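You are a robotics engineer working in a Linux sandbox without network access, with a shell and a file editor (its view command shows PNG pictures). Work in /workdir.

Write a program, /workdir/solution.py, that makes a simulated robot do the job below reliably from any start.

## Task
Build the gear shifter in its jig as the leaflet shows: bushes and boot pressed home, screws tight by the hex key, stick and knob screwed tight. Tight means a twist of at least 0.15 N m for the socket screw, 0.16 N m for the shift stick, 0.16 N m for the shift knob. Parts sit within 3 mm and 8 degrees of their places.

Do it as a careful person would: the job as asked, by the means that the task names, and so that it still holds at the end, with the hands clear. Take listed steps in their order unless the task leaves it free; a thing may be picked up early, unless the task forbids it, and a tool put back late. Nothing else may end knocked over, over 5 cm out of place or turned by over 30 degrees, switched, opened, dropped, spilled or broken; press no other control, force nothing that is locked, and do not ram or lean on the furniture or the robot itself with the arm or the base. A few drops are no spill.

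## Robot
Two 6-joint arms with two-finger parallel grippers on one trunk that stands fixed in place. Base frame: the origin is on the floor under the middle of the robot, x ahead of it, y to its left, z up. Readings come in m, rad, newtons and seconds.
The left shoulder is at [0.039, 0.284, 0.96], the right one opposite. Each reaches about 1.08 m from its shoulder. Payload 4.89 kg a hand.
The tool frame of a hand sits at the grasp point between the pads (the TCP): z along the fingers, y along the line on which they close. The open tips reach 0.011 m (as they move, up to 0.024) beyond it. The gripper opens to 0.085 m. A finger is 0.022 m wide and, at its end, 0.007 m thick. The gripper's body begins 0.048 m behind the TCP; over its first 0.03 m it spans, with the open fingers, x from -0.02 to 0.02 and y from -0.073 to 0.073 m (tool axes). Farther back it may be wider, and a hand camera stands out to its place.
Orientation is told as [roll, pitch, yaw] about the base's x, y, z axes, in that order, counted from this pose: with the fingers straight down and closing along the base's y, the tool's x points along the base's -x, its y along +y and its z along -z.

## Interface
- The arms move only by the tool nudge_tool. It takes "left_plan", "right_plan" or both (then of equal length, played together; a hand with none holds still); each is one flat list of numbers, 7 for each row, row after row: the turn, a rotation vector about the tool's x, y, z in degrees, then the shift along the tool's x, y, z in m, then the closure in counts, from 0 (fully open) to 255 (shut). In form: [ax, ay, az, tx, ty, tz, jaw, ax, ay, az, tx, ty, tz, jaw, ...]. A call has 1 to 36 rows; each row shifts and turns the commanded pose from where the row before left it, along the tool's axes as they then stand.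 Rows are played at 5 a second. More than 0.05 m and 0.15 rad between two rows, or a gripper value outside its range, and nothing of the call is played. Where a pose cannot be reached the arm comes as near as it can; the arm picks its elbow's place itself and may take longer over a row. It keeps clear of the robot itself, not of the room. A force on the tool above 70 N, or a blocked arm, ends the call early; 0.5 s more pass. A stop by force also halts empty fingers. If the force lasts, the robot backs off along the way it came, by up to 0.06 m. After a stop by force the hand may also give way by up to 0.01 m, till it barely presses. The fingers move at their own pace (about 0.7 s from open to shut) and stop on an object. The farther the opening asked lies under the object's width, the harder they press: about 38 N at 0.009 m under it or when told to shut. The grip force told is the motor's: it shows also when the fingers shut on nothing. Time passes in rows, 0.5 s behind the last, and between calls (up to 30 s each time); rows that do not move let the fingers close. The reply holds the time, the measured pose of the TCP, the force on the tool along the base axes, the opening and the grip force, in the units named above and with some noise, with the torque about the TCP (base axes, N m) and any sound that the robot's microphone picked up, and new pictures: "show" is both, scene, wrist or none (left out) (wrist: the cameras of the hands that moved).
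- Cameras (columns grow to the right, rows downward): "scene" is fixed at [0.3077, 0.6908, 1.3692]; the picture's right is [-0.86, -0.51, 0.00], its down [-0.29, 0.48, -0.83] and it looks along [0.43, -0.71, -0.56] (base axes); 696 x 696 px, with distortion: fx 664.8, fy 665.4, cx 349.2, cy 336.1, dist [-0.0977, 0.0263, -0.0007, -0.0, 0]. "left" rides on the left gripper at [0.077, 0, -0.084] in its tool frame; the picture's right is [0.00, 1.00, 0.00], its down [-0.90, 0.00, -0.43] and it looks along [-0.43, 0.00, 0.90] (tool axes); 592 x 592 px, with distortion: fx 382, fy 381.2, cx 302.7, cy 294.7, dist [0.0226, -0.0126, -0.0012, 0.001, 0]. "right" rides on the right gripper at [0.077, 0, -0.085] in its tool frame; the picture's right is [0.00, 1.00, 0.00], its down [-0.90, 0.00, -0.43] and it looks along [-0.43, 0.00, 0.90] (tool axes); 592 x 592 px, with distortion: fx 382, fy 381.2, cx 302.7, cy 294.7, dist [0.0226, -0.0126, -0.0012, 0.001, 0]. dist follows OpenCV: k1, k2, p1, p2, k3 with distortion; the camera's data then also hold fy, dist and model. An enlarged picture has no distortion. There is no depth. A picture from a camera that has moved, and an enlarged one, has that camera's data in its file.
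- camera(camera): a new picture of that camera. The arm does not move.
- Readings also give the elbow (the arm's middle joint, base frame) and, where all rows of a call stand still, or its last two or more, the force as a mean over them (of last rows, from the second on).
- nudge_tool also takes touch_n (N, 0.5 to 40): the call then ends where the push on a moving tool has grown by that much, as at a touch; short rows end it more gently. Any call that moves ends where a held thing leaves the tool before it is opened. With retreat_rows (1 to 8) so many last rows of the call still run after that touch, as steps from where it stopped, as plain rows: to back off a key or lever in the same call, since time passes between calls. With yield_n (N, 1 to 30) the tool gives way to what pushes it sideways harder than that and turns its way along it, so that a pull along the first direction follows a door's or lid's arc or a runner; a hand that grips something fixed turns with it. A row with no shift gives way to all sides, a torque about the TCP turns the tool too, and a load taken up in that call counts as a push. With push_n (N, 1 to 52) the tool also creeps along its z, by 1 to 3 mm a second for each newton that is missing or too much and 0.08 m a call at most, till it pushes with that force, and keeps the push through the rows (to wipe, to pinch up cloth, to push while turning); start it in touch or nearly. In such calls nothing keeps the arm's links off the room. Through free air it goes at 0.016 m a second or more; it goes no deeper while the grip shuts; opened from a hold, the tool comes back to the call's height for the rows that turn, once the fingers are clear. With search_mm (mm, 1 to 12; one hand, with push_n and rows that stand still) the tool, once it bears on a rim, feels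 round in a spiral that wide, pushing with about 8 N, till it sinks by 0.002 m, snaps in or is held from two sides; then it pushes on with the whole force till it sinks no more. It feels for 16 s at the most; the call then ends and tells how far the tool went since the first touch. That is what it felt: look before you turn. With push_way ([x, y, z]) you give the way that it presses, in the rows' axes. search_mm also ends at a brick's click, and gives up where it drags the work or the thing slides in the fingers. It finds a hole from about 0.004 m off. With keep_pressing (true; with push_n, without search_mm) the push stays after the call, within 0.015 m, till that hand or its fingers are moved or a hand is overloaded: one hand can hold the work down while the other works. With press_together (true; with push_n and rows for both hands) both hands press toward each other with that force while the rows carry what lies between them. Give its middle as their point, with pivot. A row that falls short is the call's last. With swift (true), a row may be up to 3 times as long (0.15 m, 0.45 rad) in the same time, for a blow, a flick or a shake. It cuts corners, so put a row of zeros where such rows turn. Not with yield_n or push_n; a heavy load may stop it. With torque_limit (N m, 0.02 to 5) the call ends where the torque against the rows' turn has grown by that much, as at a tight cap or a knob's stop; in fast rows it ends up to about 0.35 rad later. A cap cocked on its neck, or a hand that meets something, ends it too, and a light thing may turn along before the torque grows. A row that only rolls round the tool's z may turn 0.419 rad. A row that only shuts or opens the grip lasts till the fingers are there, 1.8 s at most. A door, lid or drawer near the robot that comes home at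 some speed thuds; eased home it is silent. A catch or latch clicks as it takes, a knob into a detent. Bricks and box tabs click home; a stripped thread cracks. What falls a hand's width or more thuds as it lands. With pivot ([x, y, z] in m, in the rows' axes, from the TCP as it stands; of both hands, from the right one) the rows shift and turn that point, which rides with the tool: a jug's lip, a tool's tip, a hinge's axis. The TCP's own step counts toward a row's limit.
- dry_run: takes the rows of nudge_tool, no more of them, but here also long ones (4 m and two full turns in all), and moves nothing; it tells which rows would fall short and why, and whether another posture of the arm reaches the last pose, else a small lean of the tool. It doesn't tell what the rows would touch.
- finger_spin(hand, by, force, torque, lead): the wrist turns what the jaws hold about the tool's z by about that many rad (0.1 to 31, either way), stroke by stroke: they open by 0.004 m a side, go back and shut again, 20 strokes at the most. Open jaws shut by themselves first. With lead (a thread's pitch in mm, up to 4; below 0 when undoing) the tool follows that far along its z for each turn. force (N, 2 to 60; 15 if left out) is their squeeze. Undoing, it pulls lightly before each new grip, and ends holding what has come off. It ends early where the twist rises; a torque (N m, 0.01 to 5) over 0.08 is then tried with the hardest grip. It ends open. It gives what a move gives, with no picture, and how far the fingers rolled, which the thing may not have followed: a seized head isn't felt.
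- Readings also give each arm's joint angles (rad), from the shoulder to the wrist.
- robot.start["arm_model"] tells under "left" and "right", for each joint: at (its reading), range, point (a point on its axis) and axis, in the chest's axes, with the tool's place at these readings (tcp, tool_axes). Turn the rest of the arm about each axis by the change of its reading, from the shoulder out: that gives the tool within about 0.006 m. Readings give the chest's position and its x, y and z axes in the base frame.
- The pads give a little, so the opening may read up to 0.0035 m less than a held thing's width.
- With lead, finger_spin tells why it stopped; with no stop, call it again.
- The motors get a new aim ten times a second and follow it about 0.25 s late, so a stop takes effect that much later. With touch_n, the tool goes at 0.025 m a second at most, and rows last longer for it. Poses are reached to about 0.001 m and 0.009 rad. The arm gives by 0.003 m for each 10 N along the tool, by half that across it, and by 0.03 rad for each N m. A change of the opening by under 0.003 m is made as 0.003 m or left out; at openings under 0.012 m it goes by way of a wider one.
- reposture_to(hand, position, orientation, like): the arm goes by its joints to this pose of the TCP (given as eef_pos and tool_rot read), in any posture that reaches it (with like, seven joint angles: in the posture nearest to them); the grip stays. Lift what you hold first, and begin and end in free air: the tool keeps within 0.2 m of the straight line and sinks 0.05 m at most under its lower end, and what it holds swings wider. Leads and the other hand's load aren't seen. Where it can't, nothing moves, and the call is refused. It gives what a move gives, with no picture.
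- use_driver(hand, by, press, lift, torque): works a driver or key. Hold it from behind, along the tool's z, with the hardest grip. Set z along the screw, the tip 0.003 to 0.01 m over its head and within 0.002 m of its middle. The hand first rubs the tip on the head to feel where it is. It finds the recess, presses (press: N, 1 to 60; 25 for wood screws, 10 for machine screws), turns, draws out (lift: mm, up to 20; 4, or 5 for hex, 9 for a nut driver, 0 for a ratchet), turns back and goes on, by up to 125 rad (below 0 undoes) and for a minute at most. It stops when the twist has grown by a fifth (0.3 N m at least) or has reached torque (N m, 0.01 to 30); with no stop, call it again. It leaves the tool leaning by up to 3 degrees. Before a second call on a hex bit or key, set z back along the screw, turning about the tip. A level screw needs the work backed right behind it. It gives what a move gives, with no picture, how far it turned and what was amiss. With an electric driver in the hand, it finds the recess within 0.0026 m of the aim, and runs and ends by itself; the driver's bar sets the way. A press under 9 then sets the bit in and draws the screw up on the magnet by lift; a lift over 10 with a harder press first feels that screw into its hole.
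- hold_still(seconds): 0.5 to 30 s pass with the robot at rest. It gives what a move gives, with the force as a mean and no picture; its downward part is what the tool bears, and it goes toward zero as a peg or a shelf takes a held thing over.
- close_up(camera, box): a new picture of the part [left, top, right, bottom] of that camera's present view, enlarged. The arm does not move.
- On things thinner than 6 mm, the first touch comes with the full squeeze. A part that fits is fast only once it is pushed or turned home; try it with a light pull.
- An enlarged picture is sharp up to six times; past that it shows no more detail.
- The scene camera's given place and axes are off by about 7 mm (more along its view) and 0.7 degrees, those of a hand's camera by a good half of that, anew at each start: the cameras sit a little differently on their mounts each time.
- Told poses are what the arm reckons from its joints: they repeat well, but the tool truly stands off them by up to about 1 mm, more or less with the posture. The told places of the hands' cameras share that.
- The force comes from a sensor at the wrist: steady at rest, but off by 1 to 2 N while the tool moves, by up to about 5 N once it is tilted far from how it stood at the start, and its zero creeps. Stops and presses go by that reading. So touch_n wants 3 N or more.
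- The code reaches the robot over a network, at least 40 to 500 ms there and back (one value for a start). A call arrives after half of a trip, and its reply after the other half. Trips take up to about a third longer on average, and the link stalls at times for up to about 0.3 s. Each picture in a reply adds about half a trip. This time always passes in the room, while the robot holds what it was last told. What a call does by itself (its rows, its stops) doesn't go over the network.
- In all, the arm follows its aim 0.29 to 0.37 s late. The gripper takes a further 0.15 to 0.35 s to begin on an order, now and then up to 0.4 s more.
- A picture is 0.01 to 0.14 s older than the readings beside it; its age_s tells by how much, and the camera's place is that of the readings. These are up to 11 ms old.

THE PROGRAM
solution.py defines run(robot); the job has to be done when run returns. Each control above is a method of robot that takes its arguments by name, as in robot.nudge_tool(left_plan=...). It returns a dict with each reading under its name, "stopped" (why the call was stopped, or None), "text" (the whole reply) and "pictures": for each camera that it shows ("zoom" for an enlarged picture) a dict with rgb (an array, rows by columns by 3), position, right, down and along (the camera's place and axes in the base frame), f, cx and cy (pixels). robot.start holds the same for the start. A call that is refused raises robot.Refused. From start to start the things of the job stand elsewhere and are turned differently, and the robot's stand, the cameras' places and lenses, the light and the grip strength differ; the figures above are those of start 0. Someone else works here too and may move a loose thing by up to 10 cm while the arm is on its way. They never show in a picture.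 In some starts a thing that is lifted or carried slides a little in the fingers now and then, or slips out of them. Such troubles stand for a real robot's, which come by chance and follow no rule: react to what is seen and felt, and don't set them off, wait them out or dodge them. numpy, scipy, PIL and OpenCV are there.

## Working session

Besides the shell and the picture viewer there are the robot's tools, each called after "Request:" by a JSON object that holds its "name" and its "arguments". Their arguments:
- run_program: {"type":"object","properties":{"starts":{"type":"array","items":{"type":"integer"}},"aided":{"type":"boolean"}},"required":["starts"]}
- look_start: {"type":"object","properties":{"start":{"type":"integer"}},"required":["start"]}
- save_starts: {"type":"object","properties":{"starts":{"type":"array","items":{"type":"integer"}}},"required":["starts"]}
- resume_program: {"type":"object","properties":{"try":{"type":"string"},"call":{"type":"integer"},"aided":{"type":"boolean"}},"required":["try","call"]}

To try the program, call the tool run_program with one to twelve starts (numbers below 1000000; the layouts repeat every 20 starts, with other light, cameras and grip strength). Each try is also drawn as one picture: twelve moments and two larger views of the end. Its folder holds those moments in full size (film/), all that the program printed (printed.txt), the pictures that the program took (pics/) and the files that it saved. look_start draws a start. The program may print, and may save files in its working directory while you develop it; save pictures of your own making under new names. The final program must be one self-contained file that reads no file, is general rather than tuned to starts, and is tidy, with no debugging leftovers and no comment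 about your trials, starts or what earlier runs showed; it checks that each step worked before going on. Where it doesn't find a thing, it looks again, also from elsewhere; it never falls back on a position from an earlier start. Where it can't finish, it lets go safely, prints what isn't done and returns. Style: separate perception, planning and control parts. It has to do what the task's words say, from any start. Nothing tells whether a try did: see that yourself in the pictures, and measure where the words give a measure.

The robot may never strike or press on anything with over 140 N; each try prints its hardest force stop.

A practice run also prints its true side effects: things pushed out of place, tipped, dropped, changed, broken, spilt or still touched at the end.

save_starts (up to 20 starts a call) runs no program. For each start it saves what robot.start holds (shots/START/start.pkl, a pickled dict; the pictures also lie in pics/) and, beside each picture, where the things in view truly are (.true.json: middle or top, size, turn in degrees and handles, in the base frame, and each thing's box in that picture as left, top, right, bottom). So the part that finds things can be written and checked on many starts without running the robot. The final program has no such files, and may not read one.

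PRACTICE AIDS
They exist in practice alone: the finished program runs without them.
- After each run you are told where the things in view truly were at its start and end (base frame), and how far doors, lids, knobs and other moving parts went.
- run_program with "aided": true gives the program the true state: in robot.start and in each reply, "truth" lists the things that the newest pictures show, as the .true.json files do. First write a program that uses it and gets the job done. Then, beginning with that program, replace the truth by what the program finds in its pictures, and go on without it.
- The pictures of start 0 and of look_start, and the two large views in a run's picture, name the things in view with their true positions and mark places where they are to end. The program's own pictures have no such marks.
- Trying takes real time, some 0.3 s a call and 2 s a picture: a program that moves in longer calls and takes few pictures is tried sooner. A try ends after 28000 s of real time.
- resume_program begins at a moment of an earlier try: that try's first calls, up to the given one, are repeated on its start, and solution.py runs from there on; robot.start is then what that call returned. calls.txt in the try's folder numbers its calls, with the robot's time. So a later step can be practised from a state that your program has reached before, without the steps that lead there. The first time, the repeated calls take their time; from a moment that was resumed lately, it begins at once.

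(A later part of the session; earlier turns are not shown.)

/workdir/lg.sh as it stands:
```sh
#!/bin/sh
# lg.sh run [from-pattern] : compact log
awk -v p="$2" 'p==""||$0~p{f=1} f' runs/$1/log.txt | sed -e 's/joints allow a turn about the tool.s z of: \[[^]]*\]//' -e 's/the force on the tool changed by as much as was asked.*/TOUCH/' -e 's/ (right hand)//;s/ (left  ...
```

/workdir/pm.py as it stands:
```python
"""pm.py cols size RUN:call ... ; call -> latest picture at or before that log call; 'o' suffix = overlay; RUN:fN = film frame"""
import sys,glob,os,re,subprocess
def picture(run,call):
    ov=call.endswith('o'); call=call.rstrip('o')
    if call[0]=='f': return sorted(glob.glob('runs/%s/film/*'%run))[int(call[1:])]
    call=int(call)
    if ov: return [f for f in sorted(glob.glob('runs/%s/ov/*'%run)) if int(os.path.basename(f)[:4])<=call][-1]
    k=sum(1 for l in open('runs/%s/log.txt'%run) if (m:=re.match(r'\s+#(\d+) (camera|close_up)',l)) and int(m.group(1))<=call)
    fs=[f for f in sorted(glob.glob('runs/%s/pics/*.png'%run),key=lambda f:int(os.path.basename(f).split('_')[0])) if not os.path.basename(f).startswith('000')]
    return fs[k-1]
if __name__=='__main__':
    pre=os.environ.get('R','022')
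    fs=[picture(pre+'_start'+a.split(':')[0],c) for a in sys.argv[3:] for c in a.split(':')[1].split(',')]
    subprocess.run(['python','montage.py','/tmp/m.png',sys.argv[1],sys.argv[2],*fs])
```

```bash
cd /workdir; W=190 ./lg.sh 024_start75 "saved s07" | sed -n 1,50p;  W=190 ./lg.sh 024_start74 "saved s04" | grep -n "slipped\|doesn't go in\|plan \|fit_resting" | head -30
```

```text
== saved s07 {'what': 'fitting the cup'} at call 118 t 307 cpu 51 rss 297 clock 20:45
 plan lever left 5.8 w14 gap6.0 [-0. 49. 174.]
 plan lever left 5.8 w14 gap6.0 [-0. 49. 174.]
 #119 t316.6 L 25r j0 -> [628.7 10.8 827.3] [-0.3 48.7 173.8] F[-0.6 2. -0.1] T[-0.25 0. -0.19] o85.0 g0 
 #120 close_up left
 fit lever 0.64 (712.1 2.0 756.9 | 102.0 -53.7 -105.8) moved [0.26 -0.01 -0.92]
 #121 t319.0 L 4r j177 -> [628.5 10.6 795.5] [0.1 49.2 174.1] F[-0.7 1.6 -0.3] T[-0.19 -0.05 -0.15] o26.5 g0 
 #122 t321.1 L 7r j177 {'touch_n': 8.0} -> [628.4 10.9 767. ] [0.1 49.2 174.1] F[-0.8 2. -0.5] T[-0.24 -0.08 -0.18] o26.5 g0 
 #123 t322.9 L 2r j249 -> [628.4 10.8 767. ] [0.1 49.2 174.1] F[-0.8 2.1 -0.3] T[-0.26 -0.06 -0.22] o13.7 g36 
 #124 t324.4 L 4r j249 -> [628.6 10.9 786.6] [0.1 49. 174.1] F[-0.9 1.9 -3. ] T[-0.25 -0.12 -0.2 ] o13.7 g36 
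 #125 t326.4 L 32r j249 -> [631.9 11.3 896.1] [0.1 47. 176.3] F[-1.1 2.2 -1.1] T[-0.27 -0.16 -0.22] o2.7 g0 stopped in row 6: the held thing left the tool; the commanded pose is now the meas
 ~~~~~~~~~^^^^^^^^^^^^^
 File "/workdir/core.py", line 1839, in play
 self.check_load()
 ~~~~~~~~~~~~~~~^^
 File "/workdir/core.py", line 1770, in check_load
 raise Lost(thing, "slipped out of the fingers")
core.Lost: the lever slipped out of the fingers

fitting the lever: the lever slipped out of the fingers
 #126 t328.6 L 7r j249 -> [632.2 11. 935.7] [0.1 47.1 176.3] F[-0.7 1.9 -1.5] T[-0.23 -0.16 -0.18] o2.7 g0 heard: thud
 #127 t335.0 L 28r j0 -> [656. 13.6 962.8] [0. -0.1 -23.8] F[-0.3 0.4 0. ] T[-0.06 -0.04 -0.02] o85.0 g0 
 #128 camera left
 #129 t340.6 L 23r j0 -> [751.5 61.7 939.6] [-0.1 -23.9 -148.4] F[0.2 1.3 0.9] T[-0.09 -0.06 0.01] o85.0 g0 
 #130 camera left
 #131 t347.3 L 29r j0 -> [760.6 99.3 1119.6] [0.2 1.9 0.2] F[-0.4 0.5 0.4] T[-0.07 -0.07 -0.01] o85.0 g0 
 #132 camera left
 #133 t350.0 L 9r j0 -> [760.3 359.6 1120.9] [0.2 1.9 0.2] F[-0.2 0.2 0.1] T[-0.02 -0.04 -0.02] o85.0 g0 
 #134 camera left
 #135 t353.6 L 13r j0 -> [420.3 459.6 1081.1] [0.1 0.1 0.1] F[-0.4 0.4 0.4] T[-0.08 -0.04 0.01] o85.0 g0 
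 #136 t357.1 R 14r j0 -> [760.8 -378.9 1119. ] [0.1 2.4 0.1] F[0.2 0.1 0.3] T[-0.02 0.03 0.01] o85.0 g0 
 #137 camera right
 #138 t360.3 R 11r j0 -> [760.2 -119. 1120.3] [0.1 2.4 0.1] F[0. -0.5 0.5] T[0.08 0. 0.01] o85.0 g0 
 #139 camera right
 > detect lever True ['0.19 [676. -13. 765.] 114', '0.19 [676. -13. 765.] 114', '0.18 [678. -19. 766.] 115', '0.13 [840. 59. 792.] 95']
 #140 t378.5 R 32r j0 -> [728.4 -44.6 877.6] [0. -36. 148.] F[1.7 -0.3 0.6] T[0.02 0.18 0.02] o85.0 g0 
 #141 close_up right
 #142 t384.0 R 23r j0 -> [692.4 -5.4 891.8] [0.1 0. 23.1] F[0.4 -0.4 0.8] T[0.06 0.06 0.01] o85.0 g0 
 #143 close_up right
 #144 t389.6 R 23r j0 -> [684.2 23.1 887.3] [0.1 -24. -101.9] F[0.4 -0.2 -0.2] T[0.01 0.04 0.02] o85.0 g0 
 #145 close_up right
 fit lever 0.20 (633.2 -9.1 743.4 | 66.0 -0.8 72.3) moved [-1.05 -0.43 -0.06]
 fit lever 0.17 (632.2 -8.3 744.0 | 66.5 -1.0 71.8) moved [-0.91 0.32 0.07]
 fit lever 0.17 (632.0 -8.1 744.1 | 66.7 -1.1 71.7) moved [-0.14 0.13 -0.02]
 fit lever 0.21 (703.7 5.9 803.3 | 126.9 9.2 -62.8) moved [0.27 -0.09 0.51]
 fit lever 0.19 (703.5 5.8 803.8 | 139.5 -37.6 -104.0) moved [0.4 -0.64 0. ]
 fit lever 0.19 (703.4 5.8 803.8 | 139.7 -37.6 -104.1) moved [0.07 -0.05 -0.14]
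 fit lever 0.24 (627.0 -19.1 785.8 | 114.7 -2.4 88.2) moved [-0.09 -0.53 -0.3 ]
 fit lever 0.20 (626.8 -19.3 785.6 | 114.6 -2.9 88.1) moved [-0.19 -0.14 -0.1 ]
 fit lever 0.20 (626.8 -19.2 785.7 | 114.6 -2.8 88.0) moved [-0.02 -0. 0.03]
2: plan bush left 0.9 w26 gap6.0 [-0. -0. -58.]
3: plan bush left 0.9 w26 gap6.0 [-0. -0. -58.]
62: raise Trouble(f"the {step.kind} doesn't go in")
63:core.Trouble: the bush doesn't go in
65:fitting the bush: the bush doesn't go in
90: > fit_resting bush 0.54 mid [769.6 454.8 750.5] tilt 0
91: plan bush left 0.8 w26 gap6.0 [-0. 0. 11.]
92: plan bush left 0.8 w26 gap6.0 [-0. 0. 11.]
150: raise Trouble(f"the {step.kind} doesn't go in")
151:core.Trouble: the bush doesn't go in
153:fitting the bush: the bush doesn't go in
178: > fit_resting bush 0.50 mid [769.4 454.9 750.5] tilt 0
188: plan bush left 0.8 w26 gap6.0 [-0. 0. 10.]
189: plan bush left 0.8 w26 gap6.0 [-0. 0. 10.]
248: raise Trouble(f"the {step.kind} doesn't go in")
249:core.Trouble: the bush doesn't go in
251:fitting the bush: the bush doesn't go in
276: > fit_resting bush 0.52 mid [769.9 455.1 750.5] tilt 0
286: plan bush left 0.8 w26 gap6.0 [-0. 0. 17.]
287: plan bush left 0.8 w26 gap6.0 [-0. 0. 17.]
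346: raise Trouble(f"the {step.kind} doesn't go in")
347:core.Trouble: the bush doesn't go in
349:fitting the bush: the bush doesn't go in
352:fitting the bush: the bush slipped out of the fingers
```

```bash
cd /workdir; R=024 python pm.py 3 500 75:120o,128,130; sed -n 1,400p src/40_planning.py
```

```text
# ======================================================================================
# Planning
# ======================================================================================

SHOULDERS = {"left": np.array([0.06, 0.42, 0.96]), "right": np.array([0.06, -0.42, 0.96])}
LONGEST_STRETCH = 0.803
WRIST_TURN_LIMIT = 2.92
WRIST_RADIUS = 0.065
MARGINS = np.array([1.0, 2.5, 4.5, 7.0, 10.0]) * MM
TIGHTNESS_COSTS = np.array([np.inf, 4.0, 1.6, 0.6, 0.2, 0.0])
LOOK_RISE = 60 * MM
RELAY_RISE = 15 * MM
KEY_HOVER = 26 * MM
KEY_STROKES = (180, 120, 60)
KEY_SKEWS = (0, -12, 12, -23, 23)
HAND_STROKES = (180, 150, 120, 90, 60)
TOP_HEAVY = ("pin", "screw", "lever", "key")
SQUAT = ("cup", "cap", "boot")
RIGHTING_TILT = 35    # in degrees; from here a squat thing falls back on its foot


class Posture(NamedTuple):
    """How an arm stands for tool poses."""
    stretch: np.ndarray      # from the shoulder to the forearm's end
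    wrist_turn: np.ndarray   # the last joint's angle
    heading: np.ndarray      # the direction of the arm, seen from above
    wrist: np.ndarray        # points on the axis of the joint at the forearm's end


def posture(side, poses):
    along = poses[..., :3, 2]
    wrist = poses[..., :3, 3] - 0.242 * along - SHOULDERS[side]
    swing = np.arcsin(np.minimum(0.134 / np.hypot(wrist[..., 0], wrist[..., 1]), 1))
    heading = np.arctan2(wrist[..., 1], wrist[..., 0]) + (swing if side == "left" else -swing)
    across = np.stack([-np.sin(heading), np.cos(heading), 0 * heading], -1)
    outward = unit(np.cross(along, across))
    span = wrist - 0.1 * outward
    sideways = (span * across).sum(-1, keepdims=True) * across
    joint = np.stack([SHOULDERS[side] + span - share * sideways for share in (-0.2, 0.2, 0.6, 1.1)], -2)
    wrist_turn = np.arctan2((outward * poses[..., :3, 1]).sum(-1), -(outward * poses[..., :3, 0]).sum(-1))
    return Posture(np.linalg.norm(span - sideways, axis=-1), wrist_turn, heading, joint)


def posture_cost(side, poses, rise=0.0):
    """How awkward tool poses are, also when raised by so much; infinite where the arm can't take them."""
    raised = poses.copy()
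    raised[..., 2, 3] += rise
    stretch, wrist_turn, _, _ = posture(side, poses)
    stretch = np.maximum(stretch, posture(side, raised).stretch)
    lean = np.arccos(np.clip(-poses[..., 2, 2], -1, 1))
    cost = (np.maximum(stretch - 0.76, 0) / 0.04) ** 2 + 0.12 * wrist_turn ** 2 + (lean / (35 * DEG)) ** 2
    possible = (stretch < LONGEST_STRETCH) & (np.abs(wrist_turn) < WRIST_TURN_LIMIT) & (lean < 68 * DEG)
    return np.where(possible, cost, np.inf)


class Relief:
    """The heights of the things on the bench round a place, as a grid."""

    def __init__(self, things, centre, half=0.3, cell=1.25 * MM):
        self.things = things
        self.corner, self.cell = np.asarray(centre)[:2] - half, cell
        self.heights = np.full((int(2 * half / cell),) * 2, BENCH_HEIGHT, np.float32)
        self.grown = {}
        for thing in things:
            for solid in thing.shape.solids:
                self.add(thing.pose, solid)

    def add(self, pose, solid):
        cells = (apply(pose, solid.corners)[:, :2] - self.corner) / self.cell
        low = np.clip(np.floor(cells.min(0)), 0, len(self.heights)).astype(int)
        high = np.clip(np.ceil(cells.max(0)) + 1, 0, len(self.heights)).astype(int)
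        x, y = np.meshgrid(*(self.corner[i] + self.cell * np.arange(low[i], high[i]) for i in (0, 1)), indexing="ij")
        top, bottom = np.full(x.shape, np.inf), np.full(x.shape, -np.inf)
        for plane in solid.planes @ inverse(pose) if x.size else ():
            level = -(plane[0] * x + plane[1] * y + plane[3]) / (plane[2] if abs(plane[2]) > 1e-6 else 1e-6)
            if plane[2] > -1e-6:
                top = np.minimum(top, level)
            else:
                bottom = np.maximum(bottom, level)
        window = self.heights[low[0]:high[0], low[1]:high[1]]
        window[:] = np.maximum(window, np.where(top >= bottom, top, 0))

    def gaps(self, points, margin):
        """How far points are above whatever lies within the margin of them; a margin below 0 shrinks the things."""
        if margin not in self.grown:
            sign = np.float32(np.sign(margin))
            self.grown[margin] = sign * widened(sign * self.heights, max(1, round(abs(margin) / self.cell)))
        cells = np.clip(((points[..., :2] - self.corner) / self.cell + 0.5).astype(int), 0, len(self.heights) - 1)
        return points[..., 2] - self.grown[margin][cells[..., 0], cells[..., 1]]

    def met_by(self, view, pixel, height):
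        """Where the ray through a pixel first comes down to this height over the relief."""
        points = np.array([view.on_plane(pixel, BENCH_HEIGHT + height + z) for z in np.arange(0.1, -MM, -2 * MM)])
        return points[(self.gaps(points, self.cell) < height + 1.5 * MM).argmax()]

    def whole(self):
        """A coarse relief of the whole bench."""
        return Relief(self.things, (0.8, 0), 0.75, 8 * MM)

    def clears(self, poses, skin, margin):
        """For each of these poses, whether the skin's points keep the margin."""
        return (self.gaps(skin @ poses[:, :3, :3].transpose(0, 2, 1) + poses[:, None, :3, 3], margin) > margin).all(1)

    def clears_wrist(self, side, poses):
        return (self.whole.gaps(posture(side, poses).wrist, 0.8 * WRIST_RADIUS) > WRIST_RADIUS).all(1)

    def tightness(self, side, poses, skin):
        """A cost for how little room the hand has in each of these poses; infinite where it would touch."""
        points = skin @ poses[:, :3, :3].transpose(0, 2, 1) + poses[:, None, :3, 3]
        near_tips, kept = skin[:, 2] > -20 * MM, np.zeros(len(poses), int)
        for level, margin in enumerate(MARGINS):
            free = kept == level
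            kept[free] += (self.gaps(points[free], margin) > np.where(near_tips, 0.6 * MM, margin)).all(1)
        return np.where(self.clears_wrist(side, poses), TIGHTNESS_COSTS[kept], np.inf)

    def costs(self, side, poses, skin, rise=0.0):
        """How awkward and how tight tool poses are."""
        costs = posture_cost(side, poses, rise)
        possible = np.isfinite(costs)
        costs[possible] += self.tightness(side, poses[possible], skin)
        return costs


class Grip(NamedTuple):
    """Where a thing is held, in mm along its axis."""
    width: float
    band: tuple          # the stretch of its side that the pads may hold
    lowest: tuple        # choices for how far down the fingertips come, the best first
    round: bool = True   # else the fingers have to close along the thing's y axis
    give: float = 4.5    # how far under the width the opening may read
    by_ends: bool = False    # the fingers close along the axis, which serves to take a lying thing out of a corner

    def skin(self, gap):
        """The room that the gripper needs from open to shut."""
        shut = gripper_skin(round(self.width) - 2)
        return np.vstack([gripper_skin(min(round(self.width + 2 * gap), 85)), shut[shut[:, 2] > 0]])


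KEY_GRIP = Grip(18, (125, 139), (109,), False)
GRIPS = {
    "pin": [Grip(8, (2, 44), (31.5, 27, 20, 8, -6))], "bush": [Grip(26, (11, 20), (12.5, 9))],
    "cup": [Grip(36, (0, 15), (6.2,))], "lever": [Grip(14, (44, 88), (58, 70, 46))],
    "cap": [Grip(36, (0, 14), (2, 4.5, 7))], "ring": [Grip(34, (0, 5.5), (-2, 1))],
    "collar": [Grip(56, (0, 30), (12, 17, 22), False)],
    "plate": [Grip(56, (0, 7.5), (1.2,), False), Grip(30, (8, 13), (8.8,))],
    "screw": [Grip(13, (45, 52.5), (42, 44.5)), Grip(7.8, (2, 44), (16, 6, -4))],
    "boot": [Grip(42, (0, 9), (1.5,), give=10.7)],
    "stick": [Grip(18, (29, 72), (40, 52))], "knob": [Grip(48, (16, 28), (8,))],
    "key": [KEY_GRIP, Grip(6.3, (40, 115), (55, 70))],
}
for stubby in ("pin", "bush", "cup", "cap", "screw"):
    GRIPS[stubby].append(Grip(SHAPES[stubby].height / MM, (0, SHAPES[stubby].height / MM), (), by_ends=True))
TWIRL_GRIPS = {"screw": Grip(13, (45, 52.5), (46, 47.5, 49)), "stick": GRIPS["stick"][0], "knob": GRIPS["knob"][0]}


@functools.lru_cache(maxsize=None)
def grasps(shape, grip, any_way=False):
    """Ways to hold a thing, as (cost, the tool's pose in the thing's axes), closing along its y axis or by its ends."""
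    found, tip = [], fingertip(grip.width * MM) / MM
    if grip.by_ends:
        return [(abs(x) / 8 + 3 / beyond,
                 make_pose(np.array([x, tip - beyond, grip.width / 2]) * MM, turn([90 * DEG, 0, 0])))
                for x in (-9, -5, 0, 5, 9) for beyond in (2.5, 6) if any_way]
    palm = grip.skin(2)[grip.skin(2)[:, 2] < (tip - 42) * MM]
    pad = np.array([(x, 0, tip - back) for x in np.arange(-11, 11.5) for back in np.arange(38)])
    for pitch in range(-180, 180, 6) if any_way else range(-60, 61, 6):
        axes = tool_pose((0, 0, 0), (0, pitch * DEG, 0))[:3, :3]
        spots = pad @ axes.T
        blind = 6 * max(axes[2, 0] - 0.35, 0) * (shape.height > 40 * MM)    # the camera would look along a long thing
        levels = [lowest - spots[:, 2].min() for lowest in grip.lowest]
        if abs(pitch) > 90:
            levels = [shape.height / MM - short - spots[:, 2].max() for short in (2, 5)] + levels * (abs(pitch) <= 132)
        for rank, z in enumerate(levels):
            held = spots[(spots[:, 2] + z > grip.band[0]) & (spots[:, 2] + z < grip.band[1])]
            if len(held) < 15:
                continue
            tipward = np.sign(axes[0, 2])
            offsets = {held[:, 0].mean()}
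            if any_way and abs(pitch) > 20:
                offsets |= {tipward * ((spots[:, 0] * tipward).max() - beyond) for beyond in (2.5, 5, 9)}
            for x in offsets:
                touching = np.count_nonzero(np.abs(held[:, 0] - x) < 3) / 6
                grasp = make_pose(np.array([-x, 0, z]) * MM, axes)
                if touching > 2 and not shape.holds(apply(grasp, palm), 2 * MM):
                    found.append((0.25 * rank + 4 / touching + blind, grasp))
    return found


def likenesses(grip, pose):
    """The poses in which a thing offers this grip as it does in this pose, turned about its own axis."""
    angles = np.arange(0, 2 * np.pi, 10 * DEG) + np.arctan2(pose[2, 1], pose[2, 0]) * (tilt_of(pose) > 10 * DEG)
    return np.array([pose @ upright((0, 0, 0), angle) for angle in (angles if grip.round else (0, np.pi))])


class Transfer(NamedTuple):
    """A way to move a thing: the hand, the grip, the tool's pose at the pick, and the fingers' gap in mm."""
    cost: float
    side: str
    grip: Grip
    pick: np.ndarray
    gap: float


def lift_for(thing):
    """How far a thing has to rise straight up to come free."""
    return 20 * MM if thing.carrier is None else 36 * MM


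def plan_transfer(thing, goals, rise, others, sides=tuple(SHOULDERS)):
    """The best way to bring a thing to one of the goal poses in one grasp, or None.

    rise is how far above the goal it has to come in.
    """
    at_start, at_goal, best = Relief(others, thing.middle), Relief(others, goals[0][:3, 3]), None
    for (rank, grip), side, gap in itertools.product(enumerate(GRIPS[thing.kind]), sides, (6, 3.5)):
        starts, skin = likenesses(grip, thing.pose), grip.skin(gap)
        keyed = grip.round and thing.shape.period and len(goals) < len(starts)
        for cost, grasp in grasps(thing.shape, grip, thing.fallen):
            cost += 2 * rank + 0.8 * (gap < 6)
            picks = starts @ grasp
            places = goals[None] @ (inverse(thing.pose) @ picks)[:, None] if keyed else (goals @ grasp)[None]
            pick_costs = posture_cost(side, picks, lift_for(thing)) + np.where(np.abs(picks[:, 2, 1]) < 0.25, 0, np.inf)
            place_costs = posture_cost(side, places, rise)
            if cost + (pick_costs + place_costs.min(1)).min() >= (best.cost if best else np.inf):
                continue
            for costs, poses, relief in ((pick_costs, picks, at_start), (place_costs, places, at_goal)):
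                possible = np.isfinite(costs)
                costs[possible] += relief.tightness(side, poses[possible], skin)
            totals = cost + pick_costs + place_costs.min(1)
            if totals.min() < (best.cost if best else np.inf):
                best = Transfer(totals.min(), side, grip, picks[totals.argmin()], gap)
    return best


def turned_goals(goal, step):
    """The goal turned about its own axis, in steps of this angle."""
    return np.array([goal @ upright((0, 0, 0), angle) for angle in np.arange(0, 2 * np.pi - DEG, step)])


def free_spots(others):
    """The roomiest place on the bench before each arm."""
    relief = Relief(others, (0.8, 0), 0.6, 5 * MM)
    room = cv2.distanceTransform((relief.heights <= BENCH_HEIGHT + MM).astype(np.uint8), cv2.DIST_L2, 3) * relief.cell
    x, y = (relief.corner[:, None, None] + relief.cell * np.indices(room.shape))
    worth = np.minimum(room, 0.12) - 0.15 * np.hypot(x - 0.76, np.abs(y) - 0.25) - ((x < 0.72) | (np.abs(y) > 0.46))
    cells = [np.where(y * side > 0, worth, -np.inf).argmax() for side in (-1, 1)]
    return [np.array([x.flat[cell], y.flat[cell], BENCH_HEIGHT]) for cell in cells]


def bench_poses(thing, spot, tilt):
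    """Poses in which a thing can be set down at a spot at this tilt in degrees; if it lies, its top is towards the robot."""
    if not tilt:
        return turned_goals(upright(spot), 10 * DEG)
    rolls = turned_goals(thing.shape.resting(turn([tilt * DEG, 0, 0])), np.pi if thing.kind == "key" else 15 * DEG)
    yaws = (0, 90, 180) if tilt == RIGHTING_TILT else (-140, -120, -60, -40)
    return np.vstack([upright(spot, yaw * DEG) @ rolls for yaw in yaws])


def plan_relay(thing, others):
    """Poses on a free spot in which a thing can be set down, to be taken from there in a better way; or None."""
    tilts = [0]
    if thing.fallen:
        tilts = [0] * (thing.kind not in TOP_HEAVY) + [RIGHTING_TILT] * (thing.kind in SQUAT) + [thing.shape.lying_tilt]
    spots = free_spots(others)
    if 180 in thing.shape.tilts and all(np.linalg.norm(spot - thing.middle) > 0.05 for spot in spots):
        tilts.append(180)
    for tilt in (tilt for tilt in tilts if tilt is not None):
        choices = [bench_poses(thing, spot, tilt) for spot in spots]
        plans = [(plan_transfer(thing, goals, RELAY_RISE, others), goals) for goals in choices]
        if any(plan for plan, _ in plans):
            return min(plans, key=lambda entry: entry[0].cost if entry[0] else np.inf)[1]
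    return None


def plan_set_down(side, thing, hold, grip, others):
    """The poses on a free spot that suit a held thing best."""
    def cost(goals):
        return Relief(others, goals[0][:3, 3]).costs(side, goals @ inverse(hold), grip.skin(3.5), RELAY_RISE).min()

    tilts = {0, thing.shape.lying_tilt or 0}
    return min((bench_poses(thing, spot, tilt) for tilt in tilts for spot in free_spots(others)), key=cost)


def between(side, start, end, shares):
    """Poses on the way between two, turned so that the last joint stays within its range."""
    angles = []
    for pose in (start, end):
        roll, pitch, yaw = tool_angles(pose)
        _, wrist_turn, heading, _ = posture(side, pose)
        guess = heading - wrist_turn
        angles.append(np.array([roll, pitch, guess + wrap(yaw - guess)]))
    return [tool_pose(start[:3, 3] + share * (end[:3, 3] - start[:3, 3]), angles[0] + share * (angles[1] - angles[0]))
            for share in shares]


def leg(side, start, end, step, turn_step):
    """The rows' poses for a move that starts and ends gently."""
    half = between(side, start, end, (0.5,))[0]
    angle = sum(np.linalg.norm(turn_vector(pose[:3, :3].T @ half[:3, :3])) for pose in (start, end))
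    count = max(np.linalg.norm(end[:3, 3] - start[:3, 3]) / step, angle / turn_step)
    if count < 0.02:
        return []
    paces = np.ones(int(np.ceil(count)) + 1)
    paces[[0, -1]] = 0.5
    return between(side, start, end, np.cumsum(paces) / paces.sum())


def within_reach(side, pose):
    """The pose, drawn in towards the shoulder as far as the arm needs it."""
    for _ in range(4):
        stretch, _, heading, _ = posture(side, pose)
        excess = max(stretch - LONGEST_STRETCH - 4 * MM, 0)
        pose = shifted(pose, -excess * np.array([np.cos(heading), np.sin(heading), 0]))
    return pose


def plan_route(side, start, end, skin, others, step=0.04):
    """Poses that lead straight up, across above everything, and straight down to the end."""
    relief = Relief(others, (0.8, 0), 0.75, 4 * MM)
    for margin in (16 * MM, 8 * MM, 4 * MM):
        for extra in np.arange(0, 0.3, 0.015):
            height = max(start[2, 3], end[2, 3]) + extra
            up, over = (shifted(pose, (height - pose[2, 3]) * UP) for pose in (start, end))
            legs = (start, up), (up, over), (over, end)
            probes = np.array([within_reach(side, pose) for ends in legs for pose in leg(side, *ends, 0.012, 0.06)] + [end])
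            astray = probes[[min(np.abs(pose - shifted(base, (pose[2, 3] - base[2, 3]) * UP))[:3].max()
                                 for base in (start, end)) > 1.5 * MM for pose in probes]]
            if relief.clears(astray, skin, margin).all() and relief.clears_wrist(side, astray).all():
                return [within_reach(side, pose) for ends in legs for pose in leg(side, *ends, step, 0.13)]
    raise Trouble("there is no free way for the arm")


def sidestep(pose, skin, others):
    """The nearest pose at this height from which the way straight up is free."""
    poses = np.array([pose] + [shifted(pose, way)
                               for radius in (4, 8, 12, 16, 20) for way in ring_points(radius * MM, 0, 16)])
    relief = Relief(others, pose[:3, 3])
    for margin in (4 * MM, 2.5 * MM, 1 * MM):
        free = relief.clears(poses, skin, margin)
        if free.any():
            return poses[free.argmax()]
    return pose


def viewpoints(side, point, distance, others, count, slant=0.0):
    """Tool poses, as unlike each other as may be, from which the hand's camera sees a point.

    slant is the least angle between the line of sight and the vertical.
    """
    sight = np.array([-np.sin(16 * DEG), 0, np.cos(16 * DEG)])
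    heading = posture(side, tool_pose(point, (0, 0, 0))).heading
    poses = np.array([tool_pose((0, 0, 0), (0, pitch * DEG, heading + yaw * DEG))
                      for pitch in range(-36, 37, 12) for yaw in range(-150, 151, 25)])
    poses[:, :3, 3] = point - poses[:, :3, :3] @ (CAMERA_MOUNT[:3, 3] + distance * sight)
    relief, costs = Relief(others, point, 0.5, 4 * MM), posture_cost(side, poses)
    free = relief.clears(poses, gripper_skin(85), 16 * MM) & relief.clears_wrist(side, poses)
    free &= np.isfinite(costs) & (-poses[:, 2, :3] @ sight <= np.cos(slant))
    for thing in others:
        if not thing.shape.holds(apply(inverse(thing.pose), [point]), 1 * MM):
            costs += 20 * screened((poses @ CAMERA_MOUNT)[:, :3, 3], point, thing.pose, thing.shape.solids, 0)
    poses, costs = poses[free], costs[free]
    chosen = [costs.argmin()] if len(poses) else []
    while 0 < len(chosen) < min(count, len(poses)):
        sights = poses[:, :3, :3] @ CAMERA_MOUNT[:3, 2]
        unlike = np.min([np.linalg.norm(sights - sights[i], axis=1)
                         + 0.3 * np.linalg.norm(poses[:, :3, 1] - poses[i, :3, 1], axis=1) for i in chosen], axis=0)
        chosen.append((unlike - 0.05 * costs).argmax())
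    return sorted(poses[chosen], key=lambda pose: posture(side, pose).wrist_turn)


class Stroke(NamedTuple):
    """A clockwise turn about a vertical axis: the tool's pose at its start, and its angle."""
    cost: float
    start: np.ndarray
    angle: float


def plan_stroke(side, tool, point, skin, relief, angles):
    """The best stroke for a tool that stands to the vertical through the point as it does in this pose.

    Far from the shoulder the tool has to lean, and only part of the full circle is within reach.
    """
    poses = np.array([turned_about(tool, point, -UP * angle) for angle in np.arange(0, 360, 10) * DEG])
    costs, best = relief.costs(side, poses, skin, KEY_HOVER), Stroke(np.inf, tool, 0.0)
    for angle in angles:
        worst = np.max([np.roll(costs, -i) for i in range(angle // 10 + 1)], axis=0) + 400 / angle
        if worst.min() < best.cost:
            best = Stroke(worst.min(), poses[worst.argmin()], angle * DEG)
    return best


def key_turns(pose, half_turn_cost=0.0):
    """The poses into which the key may be turned in its hole, and their costs."""
    angles, costs = zip(*((skew + 180 * half, abs(skew) / 8 + half * half_turn_cost)
                          for half in (0, 1) for skew in KEY_SKEWS))
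    return np.array([pose @ upright((0, 0, 0), angle * DEG) for angle in angles]), np.array(costs)


def plan_key_grasp(key, screws, others, sides=tuple(SHOULDERS)):
```

View /tmp/m.png

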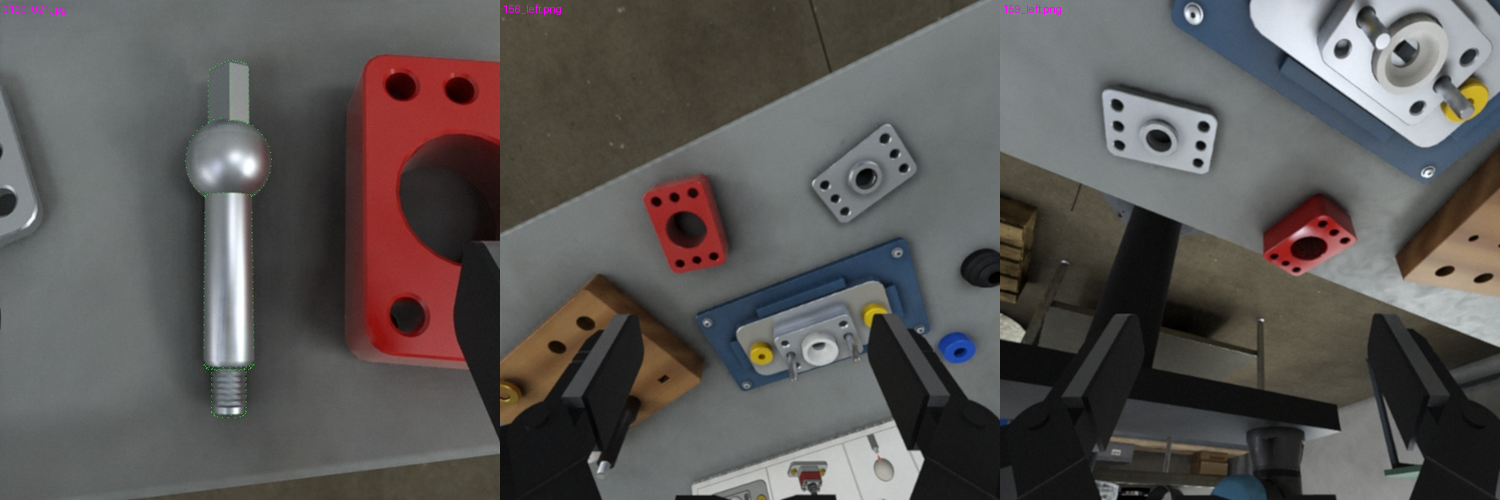

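```bash
cd /workdir; for s in 61 62 64 66 70 72 74 75 78 73 63; do echo -n "$s: "; grep '^== saved' runs/024_start$s/log.txt | awk '{print $NF}' | sed -n '1p;8p;13p;17p;21p;25p' | tr '\n' ' '; stat -c %y runs/024_start$s/log.txt runs/024_start$s/film.png | cut -c12-16 | tr '\n' ' '; echo; done; W=170 ./lg.sh 024_start73 "saved s23" | head -24;  W=170 ./lg.sh 024_start64 "saved s08" | head -14
```

```text
61: 20:39 20:45 20:55 21:27 21:35 21:55 00:00 
62: 20:39 20:43 20:53 21:22 21:32 21:50 00:00 
64: 20:40 20:45 20:56 21:30 00:00 
66: 20:39 21:13 00:00 
70: 20:39 20:45 20:55 21:28 21:35 21:56 00:00 
72: 20:40 20:45 20:56 21:34 21:44 22:14 00:00 
74: 20:40 20:56 00:00 
75: 20:40 21:06 00:00 
78: 20:40 20:45 20:55 21:32 21:48 22:17 00:00 
73: 20:39 20:46 20:54 21:29 21:39 22:02 00:00 
63: 20:40 20:45 20:56 21:29 21:39 22:08 00:00 
== saved s23 {'what': 'fitting the stick'} at call 719 t 1804 cpu 102 rss 297 clock 21:49
 plan knob right 1.1 w48 gap6.0 [-0. -18. -73.]
 plan knob right 1.1 w48 gap6.0 [-0. -18. -73.]
 #720 t1809.9 L 21r j171 -> [419.6 459.1 1080.4] [-0.2 -0.1 0.1] F[0.4 -0.3 -0.1] T[0.04 0.08 -0.02] o27.6 g0 
 #721 t1815.5 R 24r j0 -> [940.2 -336.7 866. ] [-0.1 -18.1 -73. ] F[-0.4 0. -0.1] T[0.03 -0.04 0.04] o85.2 g0 
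 #722 close_up right
 fit holder 0.81 (882.7 -358.3 774.4 | -0.1 0.1 -83.2) moved [-0.13 0.23 0.37]
 fit knob 0.79 (938.8 -338.9 774.6 | -0.1 0.1 -83.2) moved [-0.06 0.21 0.25]
 #723 t1818.3 R 4r j77 -> [938.6 -336.1 849.4] [-0.1 -18.1 -73. ] F[-0.7 0.1 0. ] T[0.01 -0.08 0.05] o60.1 g0 
 #724 t1821.0 R 10r j77 {'touch_n': 8.0} -> [938.3 -335.4 806. ] [-0.1 -18.1 -73. ] F[-0.6 0.3 -0.2] T[-0.03 -0.08 0.03] o60.1 g0 
 #725 t1822.7 R 2r j148 -> [938.3 -335.4 806.2] [-0.1 -18.1 -73.5] F[-0.9 -0.1 0.5] T[0.03 -0.12 0.04] o46.8 g30 
 #726 t1824.7 R 6r j148 -> [938.3 -335.3 841.8] [-0.1 -18.1 -73.5] F[-0.7 0.4 -1.2] T[-0.07 -0.09 0.04] o46.8 g30 
 #727 t1826.1 R 3r j148 -> [941. -323.6 841.6] [-0.1 -18.1 -73.5] F[-0.4 -0.3 -1.3] T[0.05 -0.05 0.03] o46.8 g30 
 #728 t1831.8 R 24r j148 -> [829.2 9.4 973.9] [-0.1 -18.3 19.2] F[-0.9 0.1 -1.3] T[-0.02 -0.16 0. ] o46.8 g30 
 #729 close_up right
 fit knob 0.58 (831.9 10.0 941.6 | -0.1 -0.1 9.5) moved [0.42 0.06 -0.47]
 fit knob 0.58 (831.9 10.0 941.6 | -0.1 -0.1 9.5) moved [0.42 0.06 -0.47]
 fit jig 0.64 (830.8 10.4 782.4 | 0.1 0.2 90.5) moved [1.59 1.56 -0.93]
 #730 t1833.5 R 2r j148 -> [829. 10.5 972.3] [-0.1 -18.3 20.1] F[-0.6 -0.3 -1. ] T[0.02 -0.09 0. ] o46.8 g30 
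 #731 t1835.5 R 6r j148 {'touch_n': 8.0} -> [828.9 10.4 963. ] [-0.2 -18.3 20.1] F[-1.6 -0.5 5.9] T[-0.03 -0.07 -0.03] o46.8 g30 
 > lower knob 0.9
 #732 t1839.5 R 10r j148 {'push_n': 2.7179654818585655, 'torque_limit': 0.12, way} -> [829.9 13.6 963.1] [-0.4 -18.4 -49.7] F[-1. -0.8 0. ] T[-0.29 0.02 0.06] o46.8 g30 
 #733 t1840.9 R 2r j93 -> [830.8 14. 962.1] [-0.4 -18.4 -49.7] F[-0.8 -0.1 -0.1] T[0.02 -0.08 0.05] o53.6 g0 
 #734 t1842.8 R 5r j93 -> [831.4 14.3 991.7] [-0.4 -18.4 -49.7] F[-0.9 0.1 -0.6] T[-0.03 -0.14 0.04] o53.6 g0 
== saved s08 {'what': 'fitting the lever'} at call 139 t 349 cpu 49 rss 298 clock 20:45
 plan cap left 1.6 w36 gap6.0 [0. -18. 10.]
 plan cap left 1.6 w36 gap6.0 [0. -18. 10.]
 #140 t356.3 R 25r j190 -> [419.6 -462.2 1076.3] [0.4 -0.1 -0.1] F[-0.6 0.3 1.2] T[-0.02 -0.09 0. ] o21.8 g0 
 #141 t361.1 L 20r j0 -> [754.7 376.3 826.8] [0.4 -18. 9.8] F[0.4 0.1 1.3] T[-0.05 0.12 -0.02] o84.7 g0 
 #142 close_up left
 fit cap 0.85 (760.7 381.5 739.3 | -0.0 0.0 0.1) moved [0.61 0.13 -0.68]
 #143 t363.0 L 5r j113 -> [755.6 380.3 783.6] [-0.1 -17.8 10. ] F[1.6 -0.6 1.1] T[0.05 0.26 0.03] o48.1 g0 
 #144 t364.7 L 5r j113 {'touch_n': 8.0} -> [755.5 380.4 766.3] [-0.1 -17.8 10. ] F[0.7 -0.5 1.2] T[0.05 0.13 0. ] o48.1 g0 
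 #145 t366.2 L 2r j183 -> [755.5 380.4 766.3] [-0.1 -17.8 10. ] F[0.5 -0.3 1.2] T[0.03 0.11 0. ] o24.1 g0 
 #146 t367.7 L 2r j113 -> [755.5 380.4 766.3] [-0.1 -17.8 10. ] F[0.6 -0.4 1. ] T[0.04 0.12 0.01] o48.1 g0 
 #147 t369.2 L 4r j113 -> [755.5 380.6 783.8] [-0.1 -17.8 10. ] F[0.3 -0.7 0.2] T[0.07 0.06 0. ] o48.1 g0 
 try: return task()
 ~~~~^^
```

```bash
cd /workdir; sed -n 1,420p src/50_control.py
```

```text
# ======================================================================================
# Control
# ======================================================================================

JAW_OPENINGS = np.array([0, 8.3, 18.4, 35.2, 52.5, 68.5, 85.1]) * MM
JAW_COUNTS = (255, 230, 200, 150, 100, 50, 0)
SQUEEZE = 12 * MM
GIVE_PER_NEWTON = 0.4 * MM
GIVE_PER_TORQUE = 0.03
TURN_STEP = 7.5 * DEG
STRAIN_STEP = 4 * DEG
EASY_TWIST = 0.08
PARKING = {"left": (0.42, 0.46, 1.08), "right": (0.42, -0.46, 1.08)}


class Lost(Trouble):
    """A thing is not where it was thought to be."""

    def __init__(self, thing, how):
        super().__init__(f"the {thing.kind} {how}")
        self.thing = thing


def capped(vector, length):
    return vector * min(1.0, length / max(np.linalg.norm(vector), 1e-12))


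def arc(pose, point, angle):
    """The rows' poses for a clockwise turn about the vertical through a point."""
    count = int(np.ceil(abs(angle) / TURN_STEP - 1e-6))
    return [turned_about(pose, point, -UP * part) for part in np.linspace(0, angle, count + 1)[1:]]


def rows_to(start, end):
    """The rows that lead from one pose to the next: one, unless the step is too long for that."""
    step = inverse(start) @ end
    angle, shift = turn_vector(step[:3, :3]), step[:3, 3]
    count = int(max(np.linalg.norm(angle) / 0.145, np.linalg.norm(shift) / 0.048)) + 1
    return [[*(angle / count / DEG), *(shift / count @ turn(angle * done / count))] for done in range(count)]


class Zero:
    """What a wrist's sensor reads in free air. That creeps, and changes with the way the tool points."""

    def __init__(self):
        self.samples = [(None, -UP, np.zeros(6))] * 2

    def note(self, load, axis, wrench):
        self.samples.append((load, axis, wrench))

    def at(self, axis):
        loads, axes, wrenches = map(np.array, zip(*self.samples))
        alike = loads[1:] == loads[:-1]
        steps, changes = np.diff(axes, axis=0)[alike], np.diff(wrenches, axis=0)[alike]
        slopes = np.linalg.solve(steps.T @ steps + 0.01 * np.eye(3), steps.T @ changes)
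        return (wrenches + (axis - axes) @ slopes)[-1 - alike[-1]:].mean(0)


class Arm:
    """One arm with its gripper and camera. Poses are in the frame in which its camera's place is told."""

    def __init__(self, robot, side, bench):
        self.robot, self.side, self.bench, self.partner = robot, side, bench, None
        self.shift, self.twist, self.optics = np.zeros(3), np.eye(3), Optics()
        self.lead = np.eye(4)    # from the measured pose to the commanded one
        self.zero = Zero()
        self.snaps = 0           # how many snaps were heard while it worked
        self.asked, self.load, self.grip, self.hold = FULL_OPENING, None, None, None
        self.note(robot.start)
        self.lens = {key: robot.start["pictures"][side][key] for key in ("f", "cx", "cy")}
        self.picture_size = len(robot.start["pictures"][side]["rgb"])
        self.view_of(robot.start["pictures"][side])

    # ---- What it knows

    def note(self, reply):
        self.told = tool_pose(reply[self.side + "_eef_pos"], reply[self.side + "_tool_rot"])
        force = reply.get(self.side + "_mean force", reply[self.side + "_contact_force"])
        self.wrench = np.append(force, reply[self.side + "_wrist_torque"])
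        self.force, self.torque = np.split(self.wrench - self.zero.at(self.told[:3, 2]), 2)
        self.opening, self.stopped = float(reply[self.side + "_opening"]), reply.get("stopped")
        self.snaps += "heard: snap" in (reply.get("text") or "")
        self.carry_load()

    def note_lead(self, aim, pushed):
        """Rows count from the commanded pose, off which friction and loads keep the tool."""
        if pushed:
            aim = shifted(aim, (self.pose[2, 3] - aim[2, 3] - GIVE_PER_NEWTON * self.force[2]) * UP)
        lead = np.eye(4) if self.stopped else inverse(self.pose) @ aim
        farthest = 0.7 * MM + GIVE_PER_NEWTON * max(np.linalg.norm(self.force) - 1.5, 0)
        widest = 0.006 + GIVE_PER_TORQUE * np.linalg.norm(self.torque)
        self.lead = make_pose(capped(0.8 * lead[:3, 3], farthest), turn(capped(0.8 * turn_vector(lead[:3, :3]), widest)))

    def note_zero(self):
        """To be called where the hand rests in free air."""
        self.zero.note(self.load, self.told[:3, 2], self.wrench)

    def carry_load(self):
        if self.load is not None:
            self.load.pose = self.pose @ self.hold

    def check_load(self):
        if self.load is not None and self.opening < (self.grip.width - self.grip.give) * MM:
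            thing, self.load = self.load, None
            raise Lost(thing, "slipped out of the fingers")

    @property
    def pose(self):
        return make_pose(self.told[:3, 3] + self.shift, self.twist @ self.told[:3, :3])

    @property
    def aim(self):
        return self.pose @ self.lead

    def holding(self, pose):
        """The tool's pose that has the held thing at this pose."""
        return pose @ inverse(self.hold)

    def skin(self):
        """Points all over the hand and what it holds."""
        skin = gripper_skin(round(max(self.opening, self.asked) / MM))
        return skin if self.load is None else np.vstack([skin, apply(self.hold, self.load.shape.corners)])

    def twist_about(self, point):
        """The torque with which the hand turns something clockwise about the vertical through a point."""
        return (self.torque + np.cross(self.pose[:3, 3] - point, self.force))[2]

    # ---- Its camera

    def view_of(self, picture):
        view = View(picture, self.optics, self.opening)
        self.shift, self.twist = view.tool[:3, 3] - self.told[:3, 3], view.tool[:3, :3] @ self.told[:3, :3].T
        self.carry_load()
        return view

    def look(self):
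        return self.view_of(self.robot.camera(camera=self.side)["pictures"][self.side])

    def close_up(self, points):
        """An enlarged picture that takes in these points."""
        local = apply(inverse(self.pose @ CAMERA_MOUNT @ self.optics.correction), points)
        pixels = self.lens["f"] * local[:, :2] / np.maximum(local[:, 2:], 0.01) + (self.lens["cx"], self.lens["cy"])
        low, high = (np.clip(bound, 0, self.picture_size) for bound in (pixels.min(0), pixels.max(0)))
        size = int(np.clip((high - low).max(), 100, self.picture_size))
        left, top = np.clip((low + high - size) / 2, 0, self.picture_size - size).astype(int).tolist()
        reply = self.robot.close_up(camera=self.side, box=[left, top, left + size, top + size])
        return self.view_of(reply["pictures"]["zoom"])

    # ---- Its moves

    def send(self, rows, **options):
        jaw = round(np.interp(self.asked, JAW_OPENINGS, JAW_COUNTS))
        plan = [float(number) for row in rows for number in (*row, jaw)]
        try:
            self.note(self.robot.nudge_tool(**{self.side + "_plan": plan}, **options))
        except self.robot.Refused as refusal:
            raise Trouble(f"a move of the {self.side} arm was refused: {refusal}") from refusal

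    def play(self, poses, rest=0, **options):
        """Moves through the poses, then stands for so many rows. Tells whether nothing stopped it."""
        rows, aim = [], self.aim
        for pose in poses:
            rows += rows_to(aim, pose)
            aim = pose
        rows += [np.zeros(6)] * max(rest, not rows)
        if "push_n" in options:
            reading = options["push_n"] + self.zero.at(self.told[:3, 2])[2]
            options.update(push_n=float(np.clip(reading, 1, 52)), push_way=(-self.pose[2, :3]).tolist())
        for first in range(0, len(rows), 36):
            self.send(rows[first:first + 36], **options)
            if self.stopped:
                break
        self.note_lead(aim, "push_n" in options)
        self.check_load()
        return not self.stopped

    def slide(self, pose, step=0.01, **options):
        """Goes straight to a pose."""
        return self.play(leg(self.side, self.pose, pose, step, 0.1), **options)

    def rise(self, height, step=8 * MM):
        self.persevere(lambda goal: self.slide(goal, step), shifted(self.pose, height * UP))

    def feel_to(self, pose, step=3 * MM, force=8):
        """Goes gently towards a pose. Tells whether it touched something on the way."""
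        return not self.slide(pose, step, touch_n=float(force))

    def push(self, force, rows=8):
        self.play([], rest=rows, push_n=force)

    def steer(self, point):
        """Brings the foot of the held thing right over a point; friction in the joints leaves it beside it."""
        for _ in range(3):
            miss = (point - self.load.pose[:3, 3]) * (1, 1, 0)
            if np.linalg.norm(miss) < 0.5 * MM:
                break
            self.play([shifted(self.aim, 0.8 * miss)], rest=1)

    def swing(self, point, angle, **options):
        """Turns clockwise about the vertical through a point. Tells whether nothing stopped it."""
        return self.play(arc(self.pose, point, angle), **options)

    def wind(self, point, angle, push, torque):
        """Turns a thing clockwise about the vertical through a point: briskly while that is easy, else in
        small steps until the twist has reached the torque. Returns the angle turned and the highest twist.
        """
        first, turned, highest, twists = yaw_of(self.pose), 0.0, 0.0, [0.0] * 3
        for _ in range(int(angle / STRAIN_STEP) + 5):
            if len(twists) > 2 and max(twists[-2:]) < EASY_TWIST:
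                self.swing(point, angle - turned, push_n=push, torque_limit=0.15)
                twists = []
            else:
                self.play(arc(self.aim, point, STRAIN_STEP), rest=3)
            twists.append(self.twist_about(point))
            highest = max(highest, sum(twists[-2:]) / 2)
            turned = (first - yaw_of(self.pose) + 10 * DEG) % (2 * np.pi) - 10 * DEG
            room = angle - turned + (-STRAIN_STEP if twists[-1] < EASY_TWIST else STRAIN_STEP)
            if highest >= torque or room < 0 or len(twists) > 12:
                break
        return turned, highest

    def unwind(self, point):
        """Turns back until the twist is off."""
        for _ in range(4):
            twist = self.twist_about(point)
            if abs(twist) < 0.04:
                break
            self.play(arc(self.aim, point, -0.1 * twist - np.sign(twist) * DEG), rest=2)

    def rock(self, point):
        """Rocks what the hand holds round a point under a light pull, then takes the pull off."""
        lifted, twists = shifted(self.pose, 1.5 * MM * UP), 3 * DEG * np.sin(np.linspace(0, 4 * np.pi, 16))
        leans = ring_points(1.2 * DEG, 0, 16) + np.outer(twists, UP)
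        self.play([turned_about(lifted, point, lean) for lean in leans] + [lifted], rest=1)
        self.play([self.pose], rest=2)

    def draw_out(self, point, depth):
        """Lifts a key out of its socket at a point; one that sticks would lift the work with it, so it is eased."""
        clear = self.pose[2, 3] + depth
        for pull in np.linspace(5, 8, 6):
            self.unwind(point)
            if not self.feel_to(shifted(self.aim, (clear - self.aim[2, 3]) * UP), 1.2 * MM, pull + max(self.force[2], 0)):
                return
            self.rock(point)
        raise Trouble("the key sticks in a screw")

    def false_twist(self, point):
        """The twist that is still read when the hand has come free; the last readings were off by as much."""
        twist = self.twist_about(point)
        self.note_zero()
        return twist

    def persevere(self, move, goal):
        """Does a free move. It stops where something that lay between the fingers leaves them; then it goes on."""
        for _ in range(3):
            if move(goal):
                return
            if "left the tool" not in self.stopped:
                break
            self.play([], rest=3)
        raise Trouble(f"the {self.side} arm was stopped on its way")

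    def go_over(self, pose, rest=0):
        def move(goal):
            step = 0.04 if self.load is None else 0.03
            route = plan_route(self.side, self.pose, goal, self.skin(), self.bench.obstacles(self.load), step)
            return self.play(route, rest)

        self.persevere(move, pose)
        if rest >= 2:
            self.note_zero()

    def travel(self, pose, rest=2):
        """Goes to a pose over the things on the bench, with the other arm out of the way."""
        self.partner.park()
        self.go_over(pose, rest)

    @property
    def parked(self):
        return np.linalg.norm(self.pose[:3, 3] - PARKING[self.side]) < 0.02

    def park(self):
        if not self.parked:
            self.go_over(tool_pose(PARKING[self.side], (0, 0, 0)))

    # ---- Its fingers

    def move_jaws(self, opening):
        self.asked = float(np.clip(opening, 0, FULL_OPENING))
        self.play([], rest=2)

    def pinch(self, grip):
        """Shuts the fingers. Tells whether they met something of the grip's width."""
        self.move_jaws(grip.width * MM - SQUEEZE)
        return -grip.give < self.opening / MM - grip.width < 2

    def seize(self, thing, grip):
        """Takes hold of a thing. Tells whether the fingers met it as they should."""
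        if not self.pinch(grip):
            return False
        self.load, self.grip, self.hold = thing, grip, centred(grip, inverse(self.pose) @ thing.pose)
        self.carry_load()
        return True

    def release(self, gap=4 * MM):
        self.load = None
        self.move_jaws(self.opening + 2 * gap)
```

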